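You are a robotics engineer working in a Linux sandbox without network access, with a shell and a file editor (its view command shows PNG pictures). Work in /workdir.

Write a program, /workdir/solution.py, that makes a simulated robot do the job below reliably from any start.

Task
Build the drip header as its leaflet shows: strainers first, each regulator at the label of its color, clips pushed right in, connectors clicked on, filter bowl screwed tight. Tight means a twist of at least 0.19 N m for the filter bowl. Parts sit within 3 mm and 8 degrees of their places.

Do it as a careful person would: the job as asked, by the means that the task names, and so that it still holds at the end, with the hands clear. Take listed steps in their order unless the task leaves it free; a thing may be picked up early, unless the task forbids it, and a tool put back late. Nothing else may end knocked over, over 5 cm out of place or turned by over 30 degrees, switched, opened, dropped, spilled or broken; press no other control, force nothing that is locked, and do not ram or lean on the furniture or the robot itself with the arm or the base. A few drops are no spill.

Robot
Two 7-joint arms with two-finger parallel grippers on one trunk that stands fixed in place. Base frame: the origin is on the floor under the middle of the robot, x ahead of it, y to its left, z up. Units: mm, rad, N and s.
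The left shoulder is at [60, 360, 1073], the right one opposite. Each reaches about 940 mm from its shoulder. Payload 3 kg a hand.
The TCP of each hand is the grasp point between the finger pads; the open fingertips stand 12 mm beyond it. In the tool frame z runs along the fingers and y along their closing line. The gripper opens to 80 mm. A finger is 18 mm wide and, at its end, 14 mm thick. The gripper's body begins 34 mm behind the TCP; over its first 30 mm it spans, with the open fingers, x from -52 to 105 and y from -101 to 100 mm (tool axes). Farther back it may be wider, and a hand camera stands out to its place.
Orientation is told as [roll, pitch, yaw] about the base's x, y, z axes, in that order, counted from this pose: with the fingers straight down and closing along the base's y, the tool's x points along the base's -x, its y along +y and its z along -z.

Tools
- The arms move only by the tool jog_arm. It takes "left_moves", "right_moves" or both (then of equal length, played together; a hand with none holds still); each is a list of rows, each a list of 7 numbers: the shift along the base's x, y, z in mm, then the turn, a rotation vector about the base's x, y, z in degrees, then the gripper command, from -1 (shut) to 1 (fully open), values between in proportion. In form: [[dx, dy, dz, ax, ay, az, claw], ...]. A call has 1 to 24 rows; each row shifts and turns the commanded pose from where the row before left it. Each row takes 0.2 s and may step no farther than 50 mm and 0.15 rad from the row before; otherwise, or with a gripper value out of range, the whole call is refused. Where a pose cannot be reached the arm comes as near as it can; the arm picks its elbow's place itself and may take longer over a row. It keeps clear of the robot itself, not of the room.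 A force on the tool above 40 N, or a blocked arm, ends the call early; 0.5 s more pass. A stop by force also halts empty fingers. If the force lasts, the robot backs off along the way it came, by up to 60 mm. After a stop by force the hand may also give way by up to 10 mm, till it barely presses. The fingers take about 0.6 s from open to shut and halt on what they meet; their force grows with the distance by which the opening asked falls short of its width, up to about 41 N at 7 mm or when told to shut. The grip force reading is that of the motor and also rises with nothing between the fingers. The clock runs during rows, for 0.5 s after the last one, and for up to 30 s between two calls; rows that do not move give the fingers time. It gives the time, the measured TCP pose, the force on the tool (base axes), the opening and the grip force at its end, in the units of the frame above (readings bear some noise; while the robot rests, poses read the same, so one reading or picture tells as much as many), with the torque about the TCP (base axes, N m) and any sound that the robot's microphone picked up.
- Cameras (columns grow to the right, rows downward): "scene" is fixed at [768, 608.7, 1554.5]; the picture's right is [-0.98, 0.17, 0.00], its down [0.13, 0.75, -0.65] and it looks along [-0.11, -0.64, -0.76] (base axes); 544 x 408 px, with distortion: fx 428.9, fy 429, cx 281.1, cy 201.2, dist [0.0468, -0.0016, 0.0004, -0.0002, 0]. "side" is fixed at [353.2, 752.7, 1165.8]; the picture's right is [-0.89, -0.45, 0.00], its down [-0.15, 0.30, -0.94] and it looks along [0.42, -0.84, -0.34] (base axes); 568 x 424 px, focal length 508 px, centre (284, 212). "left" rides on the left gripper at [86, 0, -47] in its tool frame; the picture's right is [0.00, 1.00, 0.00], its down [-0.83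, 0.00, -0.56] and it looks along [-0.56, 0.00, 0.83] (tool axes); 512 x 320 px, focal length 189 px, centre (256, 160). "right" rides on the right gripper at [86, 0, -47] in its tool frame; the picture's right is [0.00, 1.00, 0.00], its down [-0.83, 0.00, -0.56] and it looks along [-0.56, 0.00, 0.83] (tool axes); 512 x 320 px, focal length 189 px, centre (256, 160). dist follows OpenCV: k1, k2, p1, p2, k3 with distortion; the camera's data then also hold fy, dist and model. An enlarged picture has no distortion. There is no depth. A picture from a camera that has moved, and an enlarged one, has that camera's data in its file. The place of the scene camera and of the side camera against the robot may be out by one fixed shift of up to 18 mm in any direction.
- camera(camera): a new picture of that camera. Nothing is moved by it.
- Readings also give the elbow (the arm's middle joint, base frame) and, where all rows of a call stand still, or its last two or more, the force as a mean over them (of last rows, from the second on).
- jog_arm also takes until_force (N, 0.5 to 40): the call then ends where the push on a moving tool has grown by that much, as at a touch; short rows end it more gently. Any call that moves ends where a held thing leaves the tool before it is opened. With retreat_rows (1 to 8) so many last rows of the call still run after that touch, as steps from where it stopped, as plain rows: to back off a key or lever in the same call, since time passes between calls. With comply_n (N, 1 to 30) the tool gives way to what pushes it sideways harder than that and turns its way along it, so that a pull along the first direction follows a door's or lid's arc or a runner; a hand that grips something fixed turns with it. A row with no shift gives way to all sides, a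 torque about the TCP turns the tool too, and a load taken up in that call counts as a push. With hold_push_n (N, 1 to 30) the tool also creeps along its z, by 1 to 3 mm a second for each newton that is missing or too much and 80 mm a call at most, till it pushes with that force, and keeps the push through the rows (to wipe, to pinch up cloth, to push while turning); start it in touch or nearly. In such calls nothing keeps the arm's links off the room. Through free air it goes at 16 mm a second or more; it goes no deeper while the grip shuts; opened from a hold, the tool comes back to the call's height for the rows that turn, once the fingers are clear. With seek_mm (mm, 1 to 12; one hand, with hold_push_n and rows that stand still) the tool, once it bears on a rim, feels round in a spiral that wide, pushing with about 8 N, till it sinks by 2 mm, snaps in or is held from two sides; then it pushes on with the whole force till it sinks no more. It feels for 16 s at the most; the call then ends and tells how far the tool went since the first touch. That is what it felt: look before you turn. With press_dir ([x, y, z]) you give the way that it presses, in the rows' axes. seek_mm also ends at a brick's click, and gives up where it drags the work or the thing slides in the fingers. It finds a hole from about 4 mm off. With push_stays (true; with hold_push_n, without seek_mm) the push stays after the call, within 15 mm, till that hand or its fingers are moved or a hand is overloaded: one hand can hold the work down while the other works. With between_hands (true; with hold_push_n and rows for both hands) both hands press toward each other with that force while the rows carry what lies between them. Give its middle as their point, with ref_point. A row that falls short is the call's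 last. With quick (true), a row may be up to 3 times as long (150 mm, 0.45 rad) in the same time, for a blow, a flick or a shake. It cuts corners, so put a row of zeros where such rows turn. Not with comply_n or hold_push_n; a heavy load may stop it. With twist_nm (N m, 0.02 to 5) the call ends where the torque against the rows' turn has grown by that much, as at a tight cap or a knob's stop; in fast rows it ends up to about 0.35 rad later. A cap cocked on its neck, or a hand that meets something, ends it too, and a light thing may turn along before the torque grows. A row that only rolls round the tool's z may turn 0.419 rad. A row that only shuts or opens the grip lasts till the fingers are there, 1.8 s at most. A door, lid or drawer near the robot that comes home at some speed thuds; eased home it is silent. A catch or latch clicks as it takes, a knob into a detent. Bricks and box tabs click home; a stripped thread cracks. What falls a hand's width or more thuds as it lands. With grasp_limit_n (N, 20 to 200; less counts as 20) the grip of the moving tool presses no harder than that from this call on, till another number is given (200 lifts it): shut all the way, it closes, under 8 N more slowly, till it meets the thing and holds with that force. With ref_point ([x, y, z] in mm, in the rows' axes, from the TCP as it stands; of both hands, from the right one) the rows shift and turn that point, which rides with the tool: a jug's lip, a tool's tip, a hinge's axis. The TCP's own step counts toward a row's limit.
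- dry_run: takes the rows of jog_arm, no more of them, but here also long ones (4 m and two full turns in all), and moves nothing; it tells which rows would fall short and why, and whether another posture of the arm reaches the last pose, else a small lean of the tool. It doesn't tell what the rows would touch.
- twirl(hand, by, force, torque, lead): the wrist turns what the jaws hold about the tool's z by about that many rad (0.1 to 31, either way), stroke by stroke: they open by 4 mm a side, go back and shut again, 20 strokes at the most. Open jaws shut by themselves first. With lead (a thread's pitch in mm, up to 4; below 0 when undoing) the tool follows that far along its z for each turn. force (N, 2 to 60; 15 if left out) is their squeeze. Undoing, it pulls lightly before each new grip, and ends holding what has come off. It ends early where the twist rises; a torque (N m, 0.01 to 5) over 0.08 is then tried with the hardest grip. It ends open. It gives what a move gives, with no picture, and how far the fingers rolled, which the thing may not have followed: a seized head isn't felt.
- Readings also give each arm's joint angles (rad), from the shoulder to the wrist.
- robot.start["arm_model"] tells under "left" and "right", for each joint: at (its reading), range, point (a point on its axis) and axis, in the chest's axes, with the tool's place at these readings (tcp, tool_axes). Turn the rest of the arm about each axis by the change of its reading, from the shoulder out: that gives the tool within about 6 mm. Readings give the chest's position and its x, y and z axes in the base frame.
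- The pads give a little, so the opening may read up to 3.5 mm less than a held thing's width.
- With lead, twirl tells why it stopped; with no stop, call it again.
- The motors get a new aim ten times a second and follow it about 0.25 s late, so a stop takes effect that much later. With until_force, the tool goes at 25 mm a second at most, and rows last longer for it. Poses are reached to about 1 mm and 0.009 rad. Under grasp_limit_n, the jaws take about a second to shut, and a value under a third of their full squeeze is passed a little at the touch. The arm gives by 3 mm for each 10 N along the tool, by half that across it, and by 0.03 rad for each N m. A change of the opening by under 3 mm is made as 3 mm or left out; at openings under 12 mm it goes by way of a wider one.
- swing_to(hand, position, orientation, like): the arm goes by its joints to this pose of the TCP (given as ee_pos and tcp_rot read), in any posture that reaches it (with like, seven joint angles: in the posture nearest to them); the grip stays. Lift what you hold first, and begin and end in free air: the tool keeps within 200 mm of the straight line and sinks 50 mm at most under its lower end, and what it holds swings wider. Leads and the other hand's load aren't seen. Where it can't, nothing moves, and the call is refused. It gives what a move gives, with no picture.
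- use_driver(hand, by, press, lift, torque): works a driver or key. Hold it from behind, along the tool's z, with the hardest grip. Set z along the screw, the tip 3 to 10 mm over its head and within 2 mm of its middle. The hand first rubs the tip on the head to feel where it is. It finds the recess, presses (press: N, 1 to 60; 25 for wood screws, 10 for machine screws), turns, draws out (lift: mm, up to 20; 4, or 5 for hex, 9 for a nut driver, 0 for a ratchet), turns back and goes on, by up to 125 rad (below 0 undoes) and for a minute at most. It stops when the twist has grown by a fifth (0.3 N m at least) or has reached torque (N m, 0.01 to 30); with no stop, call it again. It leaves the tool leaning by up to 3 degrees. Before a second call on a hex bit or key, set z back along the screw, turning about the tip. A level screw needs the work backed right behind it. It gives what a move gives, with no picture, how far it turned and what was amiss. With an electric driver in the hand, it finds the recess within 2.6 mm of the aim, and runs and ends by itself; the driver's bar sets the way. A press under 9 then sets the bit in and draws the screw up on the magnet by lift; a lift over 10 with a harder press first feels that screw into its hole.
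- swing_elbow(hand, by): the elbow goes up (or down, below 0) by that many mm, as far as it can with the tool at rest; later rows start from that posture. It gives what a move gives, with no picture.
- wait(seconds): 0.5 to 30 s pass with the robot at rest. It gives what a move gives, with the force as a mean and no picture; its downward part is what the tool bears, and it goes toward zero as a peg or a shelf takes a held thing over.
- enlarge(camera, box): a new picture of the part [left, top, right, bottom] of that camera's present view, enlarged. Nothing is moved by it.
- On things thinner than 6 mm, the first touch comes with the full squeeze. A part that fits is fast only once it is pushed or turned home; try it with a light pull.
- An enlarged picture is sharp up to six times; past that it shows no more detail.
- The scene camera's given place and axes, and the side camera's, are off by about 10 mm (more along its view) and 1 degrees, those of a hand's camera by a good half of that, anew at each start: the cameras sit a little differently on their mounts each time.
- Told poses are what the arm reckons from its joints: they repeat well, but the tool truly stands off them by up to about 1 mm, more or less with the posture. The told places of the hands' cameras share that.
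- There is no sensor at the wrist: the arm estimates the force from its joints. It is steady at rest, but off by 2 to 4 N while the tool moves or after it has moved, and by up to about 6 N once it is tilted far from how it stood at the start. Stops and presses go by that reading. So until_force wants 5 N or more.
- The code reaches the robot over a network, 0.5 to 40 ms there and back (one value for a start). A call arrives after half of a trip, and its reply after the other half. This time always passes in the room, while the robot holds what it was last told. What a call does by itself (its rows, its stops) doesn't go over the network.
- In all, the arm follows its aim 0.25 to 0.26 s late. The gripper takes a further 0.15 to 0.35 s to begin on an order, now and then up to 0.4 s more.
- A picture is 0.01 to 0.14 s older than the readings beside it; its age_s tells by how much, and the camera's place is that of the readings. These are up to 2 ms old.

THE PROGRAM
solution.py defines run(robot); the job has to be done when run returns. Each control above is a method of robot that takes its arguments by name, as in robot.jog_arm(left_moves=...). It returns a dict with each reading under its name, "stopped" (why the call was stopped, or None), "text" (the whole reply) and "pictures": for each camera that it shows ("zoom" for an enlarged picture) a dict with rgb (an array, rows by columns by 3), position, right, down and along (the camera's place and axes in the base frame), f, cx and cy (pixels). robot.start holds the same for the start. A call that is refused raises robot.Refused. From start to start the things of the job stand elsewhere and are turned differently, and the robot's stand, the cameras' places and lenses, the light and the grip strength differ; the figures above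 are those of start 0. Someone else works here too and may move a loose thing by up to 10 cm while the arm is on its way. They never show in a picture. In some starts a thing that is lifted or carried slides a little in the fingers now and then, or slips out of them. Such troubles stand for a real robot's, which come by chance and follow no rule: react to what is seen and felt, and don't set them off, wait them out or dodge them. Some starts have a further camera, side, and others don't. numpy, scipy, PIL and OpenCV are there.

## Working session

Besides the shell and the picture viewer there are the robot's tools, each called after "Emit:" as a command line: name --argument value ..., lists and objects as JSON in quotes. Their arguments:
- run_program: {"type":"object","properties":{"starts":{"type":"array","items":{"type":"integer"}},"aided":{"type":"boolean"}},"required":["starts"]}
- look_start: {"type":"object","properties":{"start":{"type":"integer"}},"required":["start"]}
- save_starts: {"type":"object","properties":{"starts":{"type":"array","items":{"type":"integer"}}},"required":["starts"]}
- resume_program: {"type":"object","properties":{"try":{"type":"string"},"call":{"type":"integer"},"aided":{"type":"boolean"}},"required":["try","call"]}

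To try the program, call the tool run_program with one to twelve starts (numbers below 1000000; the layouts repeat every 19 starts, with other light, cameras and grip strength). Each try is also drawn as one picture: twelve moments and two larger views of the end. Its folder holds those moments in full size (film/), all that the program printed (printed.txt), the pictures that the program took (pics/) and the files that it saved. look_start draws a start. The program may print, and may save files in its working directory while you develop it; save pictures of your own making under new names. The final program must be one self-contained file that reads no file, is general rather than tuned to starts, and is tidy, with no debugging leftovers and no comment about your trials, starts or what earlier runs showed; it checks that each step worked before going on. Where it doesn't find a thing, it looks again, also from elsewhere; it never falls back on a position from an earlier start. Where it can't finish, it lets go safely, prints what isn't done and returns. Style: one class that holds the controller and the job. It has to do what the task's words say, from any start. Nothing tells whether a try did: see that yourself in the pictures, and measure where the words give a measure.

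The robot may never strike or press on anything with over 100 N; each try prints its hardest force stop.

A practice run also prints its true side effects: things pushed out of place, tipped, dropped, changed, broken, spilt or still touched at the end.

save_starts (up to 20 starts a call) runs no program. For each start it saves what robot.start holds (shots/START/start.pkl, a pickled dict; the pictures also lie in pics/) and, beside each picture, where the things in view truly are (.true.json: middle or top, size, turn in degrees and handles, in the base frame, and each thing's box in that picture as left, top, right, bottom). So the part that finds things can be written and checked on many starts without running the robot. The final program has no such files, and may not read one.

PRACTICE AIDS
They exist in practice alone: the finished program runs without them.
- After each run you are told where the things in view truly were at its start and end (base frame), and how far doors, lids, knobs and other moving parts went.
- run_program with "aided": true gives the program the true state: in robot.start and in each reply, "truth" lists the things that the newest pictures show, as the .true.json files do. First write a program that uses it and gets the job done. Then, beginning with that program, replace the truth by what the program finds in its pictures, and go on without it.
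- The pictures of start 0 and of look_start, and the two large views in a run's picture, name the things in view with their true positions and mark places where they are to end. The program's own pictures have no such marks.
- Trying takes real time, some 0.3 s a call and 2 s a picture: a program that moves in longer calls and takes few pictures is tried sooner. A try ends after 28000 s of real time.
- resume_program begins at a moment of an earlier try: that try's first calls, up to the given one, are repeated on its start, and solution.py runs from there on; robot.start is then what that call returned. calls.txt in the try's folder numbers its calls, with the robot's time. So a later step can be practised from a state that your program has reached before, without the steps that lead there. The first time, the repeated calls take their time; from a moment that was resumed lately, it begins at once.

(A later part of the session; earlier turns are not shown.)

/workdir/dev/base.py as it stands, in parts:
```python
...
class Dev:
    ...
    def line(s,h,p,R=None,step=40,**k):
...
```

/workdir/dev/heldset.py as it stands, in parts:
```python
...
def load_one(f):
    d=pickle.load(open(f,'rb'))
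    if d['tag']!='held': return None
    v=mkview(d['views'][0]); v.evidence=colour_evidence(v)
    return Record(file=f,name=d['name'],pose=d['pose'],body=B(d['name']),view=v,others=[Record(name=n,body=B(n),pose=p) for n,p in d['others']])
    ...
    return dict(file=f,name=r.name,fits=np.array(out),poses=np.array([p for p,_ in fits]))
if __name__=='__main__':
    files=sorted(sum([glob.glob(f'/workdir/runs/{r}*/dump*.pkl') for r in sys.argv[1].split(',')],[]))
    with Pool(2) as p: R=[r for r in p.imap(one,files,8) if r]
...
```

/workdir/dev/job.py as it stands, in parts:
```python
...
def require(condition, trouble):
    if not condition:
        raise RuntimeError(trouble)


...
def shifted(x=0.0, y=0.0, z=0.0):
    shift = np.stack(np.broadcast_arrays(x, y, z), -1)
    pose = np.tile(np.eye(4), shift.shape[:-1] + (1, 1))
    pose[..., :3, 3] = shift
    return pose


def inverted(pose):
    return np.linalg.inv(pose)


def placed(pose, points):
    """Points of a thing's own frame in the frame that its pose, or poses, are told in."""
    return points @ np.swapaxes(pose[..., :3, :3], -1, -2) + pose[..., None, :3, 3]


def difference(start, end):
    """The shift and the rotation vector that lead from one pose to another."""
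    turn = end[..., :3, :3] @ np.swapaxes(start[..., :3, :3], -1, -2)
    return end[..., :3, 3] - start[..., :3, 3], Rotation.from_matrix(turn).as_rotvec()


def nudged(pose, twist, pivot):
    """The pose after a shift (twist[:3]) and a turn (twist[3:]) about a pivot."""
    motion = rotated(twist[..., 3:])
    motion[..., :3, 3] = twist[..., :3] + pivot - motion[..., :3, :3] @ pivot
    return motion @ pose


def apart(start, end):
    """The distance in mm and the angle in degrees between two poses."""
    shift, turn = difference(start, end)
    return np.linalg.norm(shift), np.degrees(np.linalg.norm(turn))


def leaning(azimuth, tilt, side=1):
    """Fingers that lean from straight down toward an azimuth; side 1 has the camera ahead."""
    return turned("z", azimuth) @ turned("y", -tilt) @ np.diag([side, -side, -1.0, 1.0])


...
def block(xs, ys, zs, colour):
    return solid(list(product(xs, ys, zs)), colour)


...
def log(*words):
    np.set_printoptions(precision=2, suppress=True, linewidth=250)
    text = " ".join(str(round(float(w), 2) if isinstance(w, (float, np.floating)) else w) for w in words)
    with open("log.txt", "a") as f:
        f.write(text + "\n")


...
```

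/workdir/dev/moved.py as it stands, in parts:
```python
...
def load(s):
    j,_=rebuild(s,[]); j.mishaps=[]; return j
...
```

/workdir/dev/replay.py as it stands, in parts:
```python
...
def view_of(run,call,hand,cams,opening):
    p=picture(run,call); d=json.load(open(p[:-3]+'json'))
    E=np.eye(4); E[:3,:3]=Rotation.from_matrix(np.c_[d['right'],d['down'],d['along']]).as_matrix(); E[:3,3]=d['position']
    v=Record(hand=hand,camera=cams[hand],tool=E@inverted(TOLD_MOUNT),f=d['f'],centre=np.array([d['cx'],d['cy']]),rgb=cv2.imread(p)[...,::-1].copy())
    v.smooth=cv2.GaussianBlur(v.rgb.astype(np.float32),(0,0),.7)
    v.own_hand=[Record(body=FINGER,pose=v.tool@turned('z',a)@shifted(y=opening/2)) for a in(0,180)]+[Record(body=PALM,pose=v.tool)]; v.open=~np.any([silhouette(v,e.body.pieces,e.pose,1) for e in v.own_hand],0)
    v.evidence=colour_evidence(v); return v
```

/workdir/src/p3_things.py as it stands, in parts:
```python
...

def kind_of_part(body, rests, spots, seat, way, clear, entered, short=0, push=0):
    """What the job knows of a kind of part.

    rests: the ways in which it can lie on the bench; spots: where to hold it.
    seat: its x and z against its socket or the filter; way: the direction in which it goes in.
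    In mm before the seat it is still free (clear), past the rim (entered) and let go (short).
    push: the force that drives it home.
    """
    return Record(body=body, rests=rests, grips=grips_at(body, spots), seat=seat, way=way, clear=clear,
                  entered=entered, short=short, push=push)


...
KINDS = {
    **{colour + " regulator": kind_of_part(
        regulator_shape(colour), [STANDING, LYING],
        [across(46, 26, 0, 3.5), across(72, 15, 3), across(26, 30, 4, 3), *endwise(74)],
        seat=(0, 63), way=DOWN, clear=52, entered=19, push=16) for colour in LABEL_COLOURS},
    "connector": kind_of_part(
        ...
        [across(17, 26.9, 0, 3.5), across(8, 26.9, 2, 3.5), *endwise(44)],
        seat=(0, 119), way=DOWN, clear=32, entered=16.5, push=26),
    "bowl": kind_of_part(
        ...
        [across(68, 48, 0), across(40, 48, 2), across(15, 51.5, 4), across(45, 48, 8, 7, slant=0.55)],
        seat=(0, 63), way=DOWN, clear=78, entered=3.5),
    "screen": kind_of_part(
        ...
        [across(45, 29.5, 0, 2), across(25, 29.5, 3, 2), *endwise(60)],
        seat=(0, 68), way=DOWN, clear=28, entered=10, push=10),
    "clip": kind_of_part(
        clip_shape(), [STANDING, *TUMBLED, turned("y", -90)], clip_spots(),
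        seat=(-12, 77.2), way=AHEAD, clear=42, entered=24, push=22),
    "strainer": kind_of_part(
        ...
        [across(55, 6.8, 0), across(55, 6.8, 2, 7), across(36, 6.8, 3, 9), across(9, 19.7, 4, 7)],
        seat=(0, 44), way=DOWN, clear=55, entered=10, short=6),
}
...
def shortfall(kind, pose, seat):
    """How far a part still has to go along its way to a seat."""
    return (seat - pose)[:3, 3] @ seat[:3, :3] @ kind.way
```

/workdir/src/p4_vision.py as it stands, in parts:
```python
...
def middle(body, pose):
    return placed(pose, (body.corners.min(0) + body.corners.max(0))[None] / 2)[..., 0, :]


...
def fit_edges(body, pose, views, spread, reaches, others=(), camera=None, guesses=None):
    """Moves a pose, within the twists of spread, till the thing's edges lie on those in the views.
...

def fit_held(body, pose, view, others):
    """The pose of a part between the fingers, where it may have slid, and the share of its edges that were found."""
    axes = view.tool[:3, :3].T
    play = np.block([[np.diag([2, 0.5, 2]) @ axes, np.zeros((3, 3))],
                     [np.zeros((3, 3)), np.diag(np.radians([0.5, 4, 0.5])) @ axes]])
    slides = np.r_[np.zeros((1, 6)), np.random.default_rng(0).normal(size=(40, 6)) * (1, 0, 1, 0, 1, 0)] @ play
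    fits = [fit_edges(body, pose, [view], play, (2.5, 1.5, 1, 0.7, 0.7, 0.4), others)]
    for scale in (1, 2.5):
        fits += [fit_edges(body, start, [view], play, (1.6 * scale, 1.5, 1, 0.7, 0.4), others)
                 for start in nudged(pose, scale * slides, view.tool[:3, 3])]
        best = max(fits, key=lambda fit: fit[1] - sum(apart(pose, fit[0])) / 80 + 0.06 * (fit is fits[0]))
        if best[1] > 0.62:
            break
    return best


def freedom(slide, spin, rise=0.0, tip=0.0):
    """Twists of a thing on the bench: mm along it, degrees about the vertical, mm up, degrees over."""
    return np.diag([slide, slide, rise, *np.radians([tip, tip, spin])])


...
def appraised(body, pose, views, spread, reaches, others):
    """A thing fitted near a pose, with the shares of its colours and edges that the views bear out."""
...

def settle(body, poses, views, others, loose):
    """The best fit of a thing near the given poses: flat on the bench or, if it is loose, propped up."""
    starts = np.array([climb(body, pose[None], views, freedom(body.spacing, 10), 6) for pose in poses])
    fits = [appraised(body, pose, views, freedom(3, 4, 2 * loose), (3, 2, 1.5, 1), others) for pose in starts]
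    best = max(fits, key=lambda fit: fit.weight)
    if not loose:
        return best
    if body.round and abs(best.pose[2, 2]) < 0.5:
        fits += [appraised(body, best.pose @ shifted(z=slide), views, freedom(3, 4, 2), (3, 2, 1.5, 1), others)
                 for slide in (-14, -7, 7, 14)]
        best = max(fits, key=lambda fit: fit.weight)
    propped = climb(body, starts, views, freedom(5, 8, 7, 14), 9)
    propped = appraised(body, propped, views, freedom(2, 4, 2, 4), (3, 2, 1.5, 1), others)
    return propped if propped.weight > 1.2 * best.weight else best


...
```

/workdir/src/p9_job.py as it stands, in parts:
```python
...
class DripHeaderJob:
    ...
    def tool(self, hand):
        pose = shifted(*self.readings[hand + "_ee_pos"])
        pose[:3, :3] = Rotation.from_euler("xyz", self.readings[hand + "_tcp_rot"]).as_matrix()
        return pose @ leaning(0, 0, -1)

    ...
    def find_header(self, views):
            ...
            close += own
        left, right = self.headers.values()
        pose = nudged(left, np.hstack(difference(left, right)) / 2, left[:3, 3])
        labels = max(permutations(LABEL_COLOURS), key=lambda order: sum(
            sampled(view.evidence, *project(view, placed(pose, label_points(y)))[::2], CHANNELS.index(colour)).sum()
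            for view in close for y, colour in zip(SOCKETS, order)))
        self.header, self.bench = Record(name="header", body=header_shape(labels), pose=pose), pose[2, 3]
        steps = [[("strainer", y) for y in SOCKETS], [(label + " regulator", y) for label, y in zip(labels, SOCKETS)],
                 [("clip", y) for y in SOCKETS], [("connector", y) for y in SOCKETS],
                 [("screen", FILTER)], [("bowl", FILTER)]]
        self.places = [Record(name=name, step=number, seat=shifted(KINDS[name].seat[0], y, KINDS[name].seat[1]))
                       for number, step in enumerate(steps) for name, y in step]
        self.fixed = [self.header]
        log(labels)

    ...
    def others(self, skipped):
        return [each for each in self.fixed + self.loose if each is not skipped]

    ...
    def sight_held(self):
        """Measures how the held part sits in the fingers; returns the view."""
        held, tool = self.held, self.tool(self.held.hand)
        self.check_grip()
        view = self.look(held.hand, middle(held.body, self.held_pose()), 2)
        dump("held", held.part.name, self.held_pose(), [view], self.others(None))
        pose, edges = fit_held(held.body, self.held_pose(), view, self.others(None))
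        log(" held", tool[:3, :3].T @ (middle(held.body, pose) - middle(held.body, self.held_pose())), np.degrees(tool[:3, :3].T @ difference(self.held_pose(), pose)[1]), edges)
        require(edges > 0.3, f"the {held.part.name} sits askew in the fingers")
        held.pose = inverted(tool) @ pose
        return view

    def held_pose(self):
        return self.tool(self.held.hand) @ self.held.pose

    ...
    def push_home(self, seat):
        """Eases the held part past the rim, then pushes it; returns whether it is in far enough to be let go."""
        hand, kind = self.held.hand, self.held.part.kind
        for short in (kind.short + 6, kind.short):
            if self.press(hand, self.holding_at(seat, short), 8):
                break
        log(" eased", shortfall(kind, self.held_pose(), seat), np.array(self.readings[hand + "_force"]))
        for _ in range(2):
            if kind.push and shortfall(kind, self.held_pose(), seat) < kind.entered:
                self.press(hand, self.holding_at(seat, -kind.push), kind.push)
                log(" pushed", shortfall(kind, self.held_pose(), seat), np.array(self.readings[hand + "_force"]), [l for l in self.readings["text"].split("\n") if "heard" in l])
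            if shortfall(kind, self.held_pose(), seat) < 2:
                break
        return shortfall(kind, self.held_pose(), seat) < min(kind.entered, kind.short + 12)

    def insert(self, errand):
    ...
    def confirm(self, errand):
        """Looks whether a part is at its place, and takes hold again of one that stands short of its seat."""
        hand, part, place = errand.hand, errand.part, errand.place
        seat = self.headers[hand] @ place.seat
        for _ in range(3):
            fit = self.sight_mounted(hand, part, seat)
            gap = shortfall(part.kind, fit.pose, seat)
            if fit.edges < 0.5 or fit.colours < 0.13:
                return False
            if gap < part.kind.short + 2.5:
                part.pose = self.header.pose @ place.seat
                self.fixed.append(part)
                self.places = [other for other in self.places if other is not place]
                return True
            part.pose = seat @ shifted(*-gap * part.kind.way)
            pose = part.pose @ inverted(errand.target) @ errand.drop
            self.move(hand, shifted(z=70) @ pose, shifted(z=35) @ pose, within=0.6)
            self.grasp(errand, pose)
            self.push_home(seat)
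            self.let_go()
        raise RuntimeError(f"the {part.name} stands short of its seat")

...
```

View /tmp/a.png

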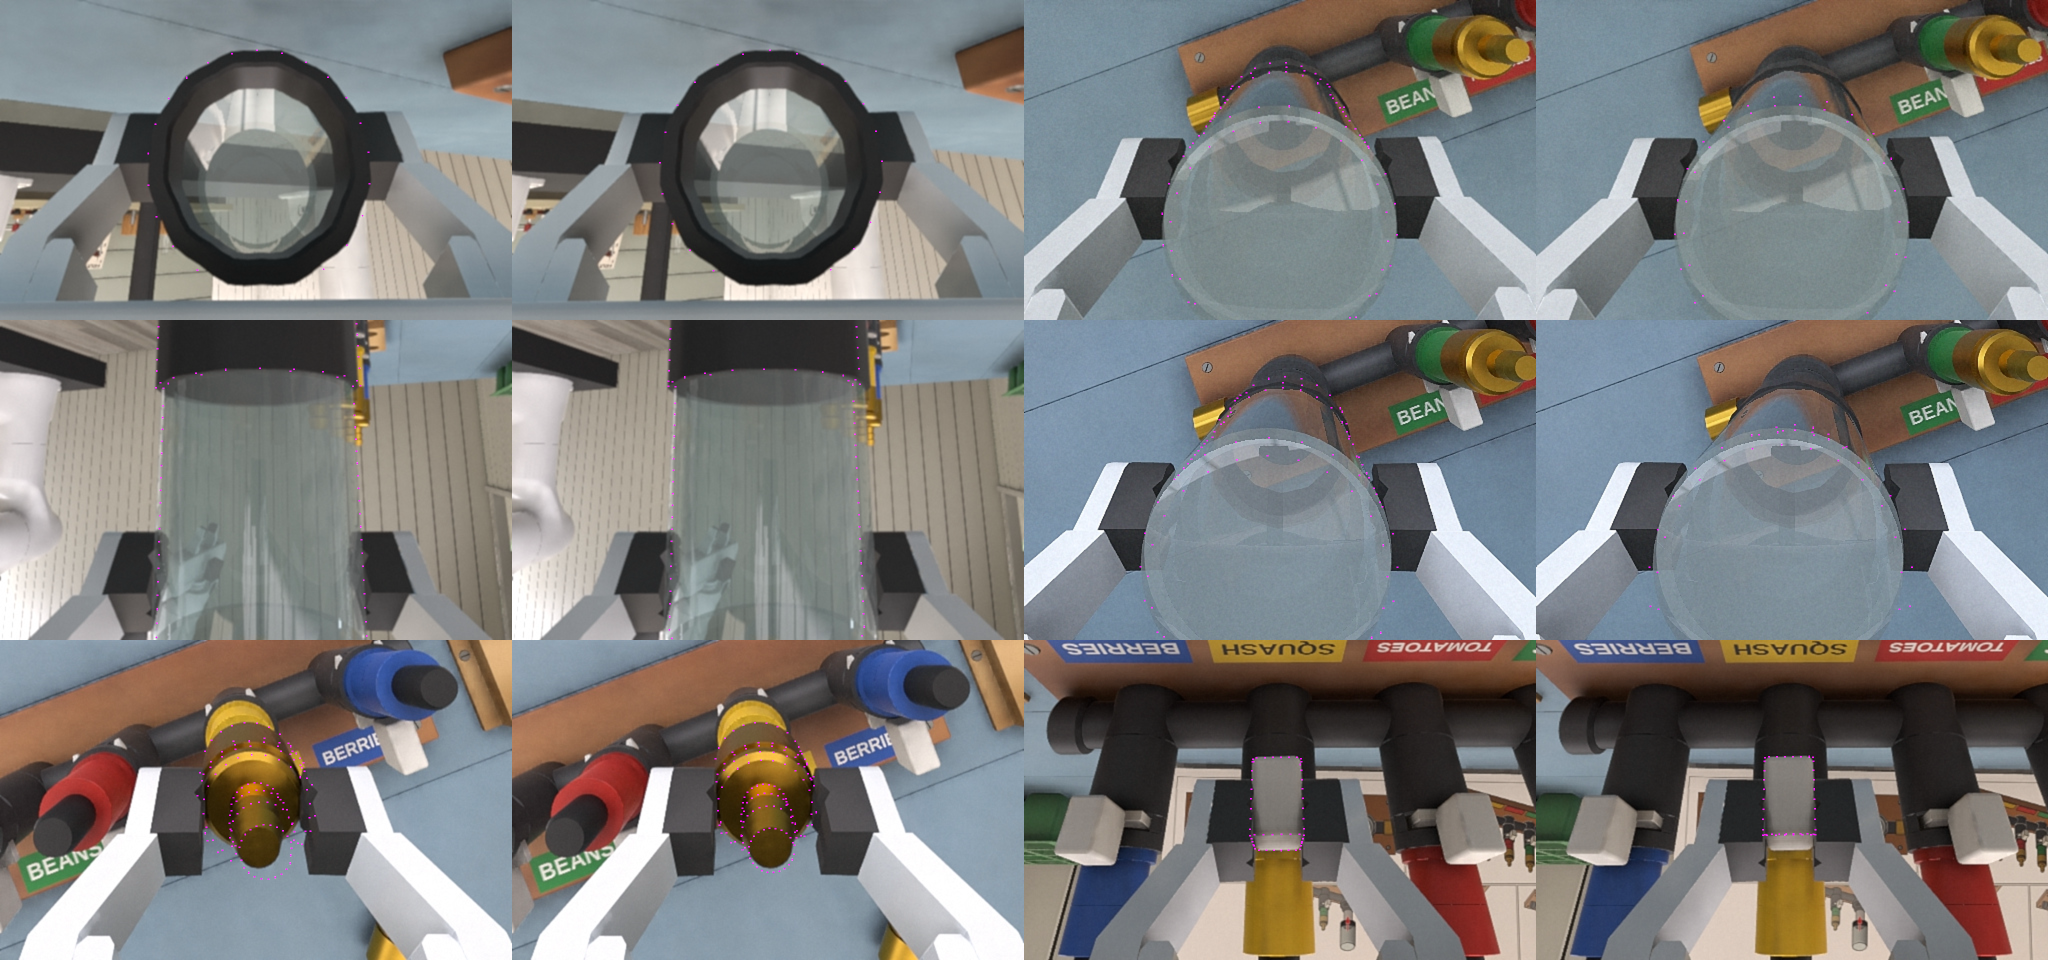

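```bash
cd /workdir && cp -r src /tmp/src_045 && python3 - <<'EOF'
def sub(p,old,new):
    t=open(p).read(); assert t.count(old)==1,(p,old); open(p,'w').write(t.replace(old,new))
p='src/p4_vision.py'
t=open(p).read()
a=t.index('def fit_held'); b=t.index('def freedom')
t=t[:a]+t[b:]
new='''def fit_held(body, pose, view, others):
    """The best fit of a part between the fingers, where it may have slid or turned about their closing line."""
    axes = view.tool[:3, :3].T
    play = np.block([[np.diag([2, 0.5, 2]) @ axes, np.zeros((3, 3))],
                     [np.zeros((3, 3)), np.diag(np.radians([0.5, 4, 0.5])) @ axes]])
    slides = np.r_[np.zeros((1, 6)), np.random.default_rng(0).normal(size=(120, 6)) * (1, 0, 1, 0, 1, 0)] @ play
    fits = [appraised(body, pose, [view], play, (2.5, 1.5, 1, 0.7, 0.7, 0.4), others)]
    for twists, reach in ((slides[:40], 1.6), (2.8 * slides, 3)):
        fits += [appraised(body, start, [view], play, (reach, 1.5, 1, 0.7, 0.4), others)
                 for start in nudged(pose, twists, view.tool[:3, 3])]
        best = max(fits, key=lambda fit: fit.merit - min(sum(apart(pose, fit.pose)) / 80, 0.2)
                   + 0.06 * (fit is fits[0]))
        if best.edges > 0.68:
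            break
    return best


'''
t=t.replace('def settle(',new+'def settle(')
open(p,'w').write(t)
p='src/p9_job.py'
sub(p,'''        pose, edges = fit_held(held.body, self.held_pose(), view, self.others(None))
        log(" held", tool[:3, :3].T @ (middle(held.body, pose) - middle(held.body, self.held_pose())), np.degrees(tool[:3, :3].T @ difference(self.held_pose(), pose)[1]), edges)
        require(edges > 0.3, f"the {held.part.name} sits askew in the fingers")
        held.pose = inverted(tool) @ pose
''','''        fit = fit_held(held.body, self.held_pose(), view, self.others(None))
        log(" held", tool[:3, :3].T @ (middle(held.body, fit.pose) - middle(held.body, self.held_pose())), np.degrees(tool[:3, :3].T @ difference(self.held_pose(), fit.pose)[1]), fit.edges, fit.colours)
        require(fit.edges > 0.3, f"the {held.part.name} sits askew in the fingers")
        held.pose = inverted(tool) @ fit.pose
''')
sub(p,'''            if shortfall(kind, self.held_pose(), seat) < 2:
                break
        return shortfall(kind, self.held_pose(), seat) < min(kind.entered, kind.short + 12)
''','''            if "heard: snap" in self.readings["text"] or shortfall(kind, self.held_pose(), seat) < 2:
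                return True
        return shortfall(kind, self.held_pose(), seat) < kind.caught
''')
sub(p,"if fit.edges < 0.5 or fit.colours < 0.13:","if fit.merit < part.kind.proof or fit.colours < 0.13:")
p='src/p3_things.py'
sub(p,"def kind_of_part(body, rests, spots, seat, way, clear, entered, short=0, push=0):","def kind_of_part(body, rests, spots, seat, way, clear, entered, caught, proof, short=0, push=0):")
sub(p,'''    In mm before the seat it is still free (clear), past the rim (entered) and let go (short).
    push: the force that drives it home.
''','''    In mm before the seat it is still free (clear), past the rim (entered), safe from falling (caught)
    and let go (short). push: the force that drives it home.
    proof: the merit that a fit at its seat needs, as the empty seat bears some likeness to it.
''')
sub(p,"entered=entered, short=short, push=push)","entered=entered, caught=caught, proof=proof, short=short, push=push)")
sub(p,"entered=19, push=16)","entered=19, caught=12, proof=0.8, push=16)")
sub(p,"entered=16.5, push=26)","entered=16.5, caught=2, proof=0.92, push=26)")
sub(p,"entered=3.5)","entered=3.5, caught=3.5, proof=0.78)")
sub(p,"entered=10, push=10)","entered=10, caught=10, proof=0.92, push=10)")
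sub(p,"entered=24, push=22)","entered=24, caught=12, proof=0.7, push=22)")
sub(p,"entered=10, short=6)","entered=10, caught=10, proof=0.6, short=6)")
EOF
cat > /tmp/h.py <<'EOF'
from heldset import *
from replay import view_of
def old_fit(body, pose, view, others):
    axes = view.tool[:3, :3].T
    play = np.block([[np.diag([2, 0.5, 2]) @ axes, np.zeros((3, 3))],[np.zeros((3, 3)), np.diag(np.radians([0.5, 4, 0.5])) @ axes]])
    slides = np.r_[np.zeros((1, 6)), np.random.default_rng(0).normal(size=(40, 6)) * (1, 0, 1, 0, 1, 0)] @ play
    fits = [fit_edges(body, pose, [view], play, (2.5, 1.5, 1, 0.7, 0.7, 0.4), others)]
    for scale in (1, 2.5):
        fits += [fit_edges(body, start, [view], play, (1.6 * scale, 1.5, 1, 0.7, 0.4), others) for start in nudged(pose, scale * slides, view.tool[:3, 3])]
        best = max(fits, key=lambda fit: fit[1] - sum(apart(pose, fit[0])) / 80 + 0.06 * (fit is fits[0]))
        if best[1] > 0.62: break
    return best
def desc(v,P,p):
    ax=v.tool[:3,:3].T; tcp=v.tool[:3,3]; s=ax@(placed(p@inverted(P),tcp[None])[0]-tcp); return np.r_[s[[0,2]],np.degrees(ax@difference(P,p)[1])[1]].round(1)
def cmp(f):
    r=load_one(f)
    if r is None: return
    p,e=old_fit(r.body,r.pose,r.view,[]); n=fit_held(r.body,r.pose,r.view,[]); d=apart(p,n.pose)
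    if d[0]>1.3 or d[1]>3: return f'{f[14:-4]} {r.name} old {e:.2f} {desc(r.view,r.pose,p)} new {n.edges:.2f}/{n.colours:.2f} {desc(r.view,r.pose,n.pose)}'
if __name__=='__main__':
    cams,H=pickle.load(open('/tmp/c76.pkl','rb')); v=view_of('/workdir/runs/045_start76',418,'right',cams,26.1)
    for dz in (0,.5,-.5):
        P=v.tool@inverted(shifted(-3.5+dz,0,17-dz)@leaning(0,45,-1)); t=time.time(); f=fit_held(KINDS['connector'].body,P,v,[]); print(f.edges,f.colours,desc(v,P,f.pose),time.time()-t)
    files=sorted(sum([glob.glob(f'/workdir/runs/{r}*/dump*.pkl') for r in sys.argv[1].split(',')],[]))
    with Pool(2) as p:
        for r in p.imap(cmp,files,8):
            if r: print(r.replace('start','').replace('dump',''),flush=True)
EOF
time dev/py /tmp/h.py 028,034,038,043,048 | tr -s ' '
```

```text
0.7126436781609196 0.4901956586446535 [-5.4 4.4 22. ] 1.7540009021759033
0.7 0.49523362623190303 [-5.2 5. 22.5] 1.7046377658843994
0.7222222222222222 0.4362692359319371 [-4.7 3.4 18.4] 1.787071704864502
028_45/015 strainer old 0.74 [-3.2 2. 4.6] new 0.78/0.62 [-3. 2.1 8.9]
028_45/069 bowl old 0.67 [-0.6 1.5 -0.5] new 0.75/0.31 [-1.4 2.6 0.3]
034_44/007 strainer old 0.66 [ 0.7 -7.2 1.3] new 0.73/0.32 [ 4.6 -9.4 0.1]
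038_47/008 strainer old 0.68 [ 5. 0.3 -4.9] new 0.62/0.38 [-0.5 0.9 2.4]
038_54/042 connector old 0.68 [ 0.9 -0.8 0. ] new 0.68/0.51 [-1.8 1.2 0.9]
038_55/040 connector old 0.41 [3.3 1.5 0. ] new 0.52/0.48 [-3.2 9.6 1.8]
038_55/041 connector old 0.48 [ 0.4 -0.5 0.7] new 0.78/0.42 [-11.4 9. 6.6]
038_55/042 connector old 0.43 [ 0.4 -0. 2.2] new 0.70/0.44 [-11.4 9.6 9. ]
038_55/043 connector old 0.53 [-1. 3.4 -2.1] new 0.69/0.38 [-8.8 8.8 3.9]
038_55/044 connector old 0.44 [-0.3 0.3 1.5] new 0.74/0.44 [-11. 7.9 8.7]
038_55/045 connector old 0.48 [-0.3 0.3 0.5] new 0.79/0.42 [-10.8 7.7 7.5]
038_55/046 connector old 0.38 [-0.3 -0.1 2. ] new 0.67/0.57 [-10.2 7.2 16.3]
048_76/082 bowl old 0.71 [ 0.9 -1.7 -5.5] new 0.81/0.06 [ 0.1 1.3 11.3]
048_92/086 bowl old 0.84 [ 0.9 -1.1 0.9] new 0.88/0.61 [ 0.5 -0.5 0.3]
real	5m40.316s
user	11m4.595s
sys	0m4.176s
```

```bash
cd /workdir && python3 dev/final.py && wc solution.py && ls src dev
```

```text
1464 lines
 1464  9175 78470 solution.py
dev:
__pycache__
base.py
brief.sh
build.sh
bycall.py
cal_A_left.pkl
cal_A_right.pkl
cal_B_left.pkl
cal_B_right.pkl
callof.py
drops.py
dumps.py
exp.sh
final.py
fit1.py
geo.py
heads.py
heldset.py
job.py
moved.py
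off.py
pics.py
plans.py
pushes.py
py
rect.py
replay.py
resid.py
resume.py
seated.py
shapefit.py
ship.sh
show.py
stock.py
surveys.py

src:
p1_geometry.py
p2_shapes.py
p3_things.py
p4_vision.py
p5_room.py
p8_dev.py
p9_job.py
```

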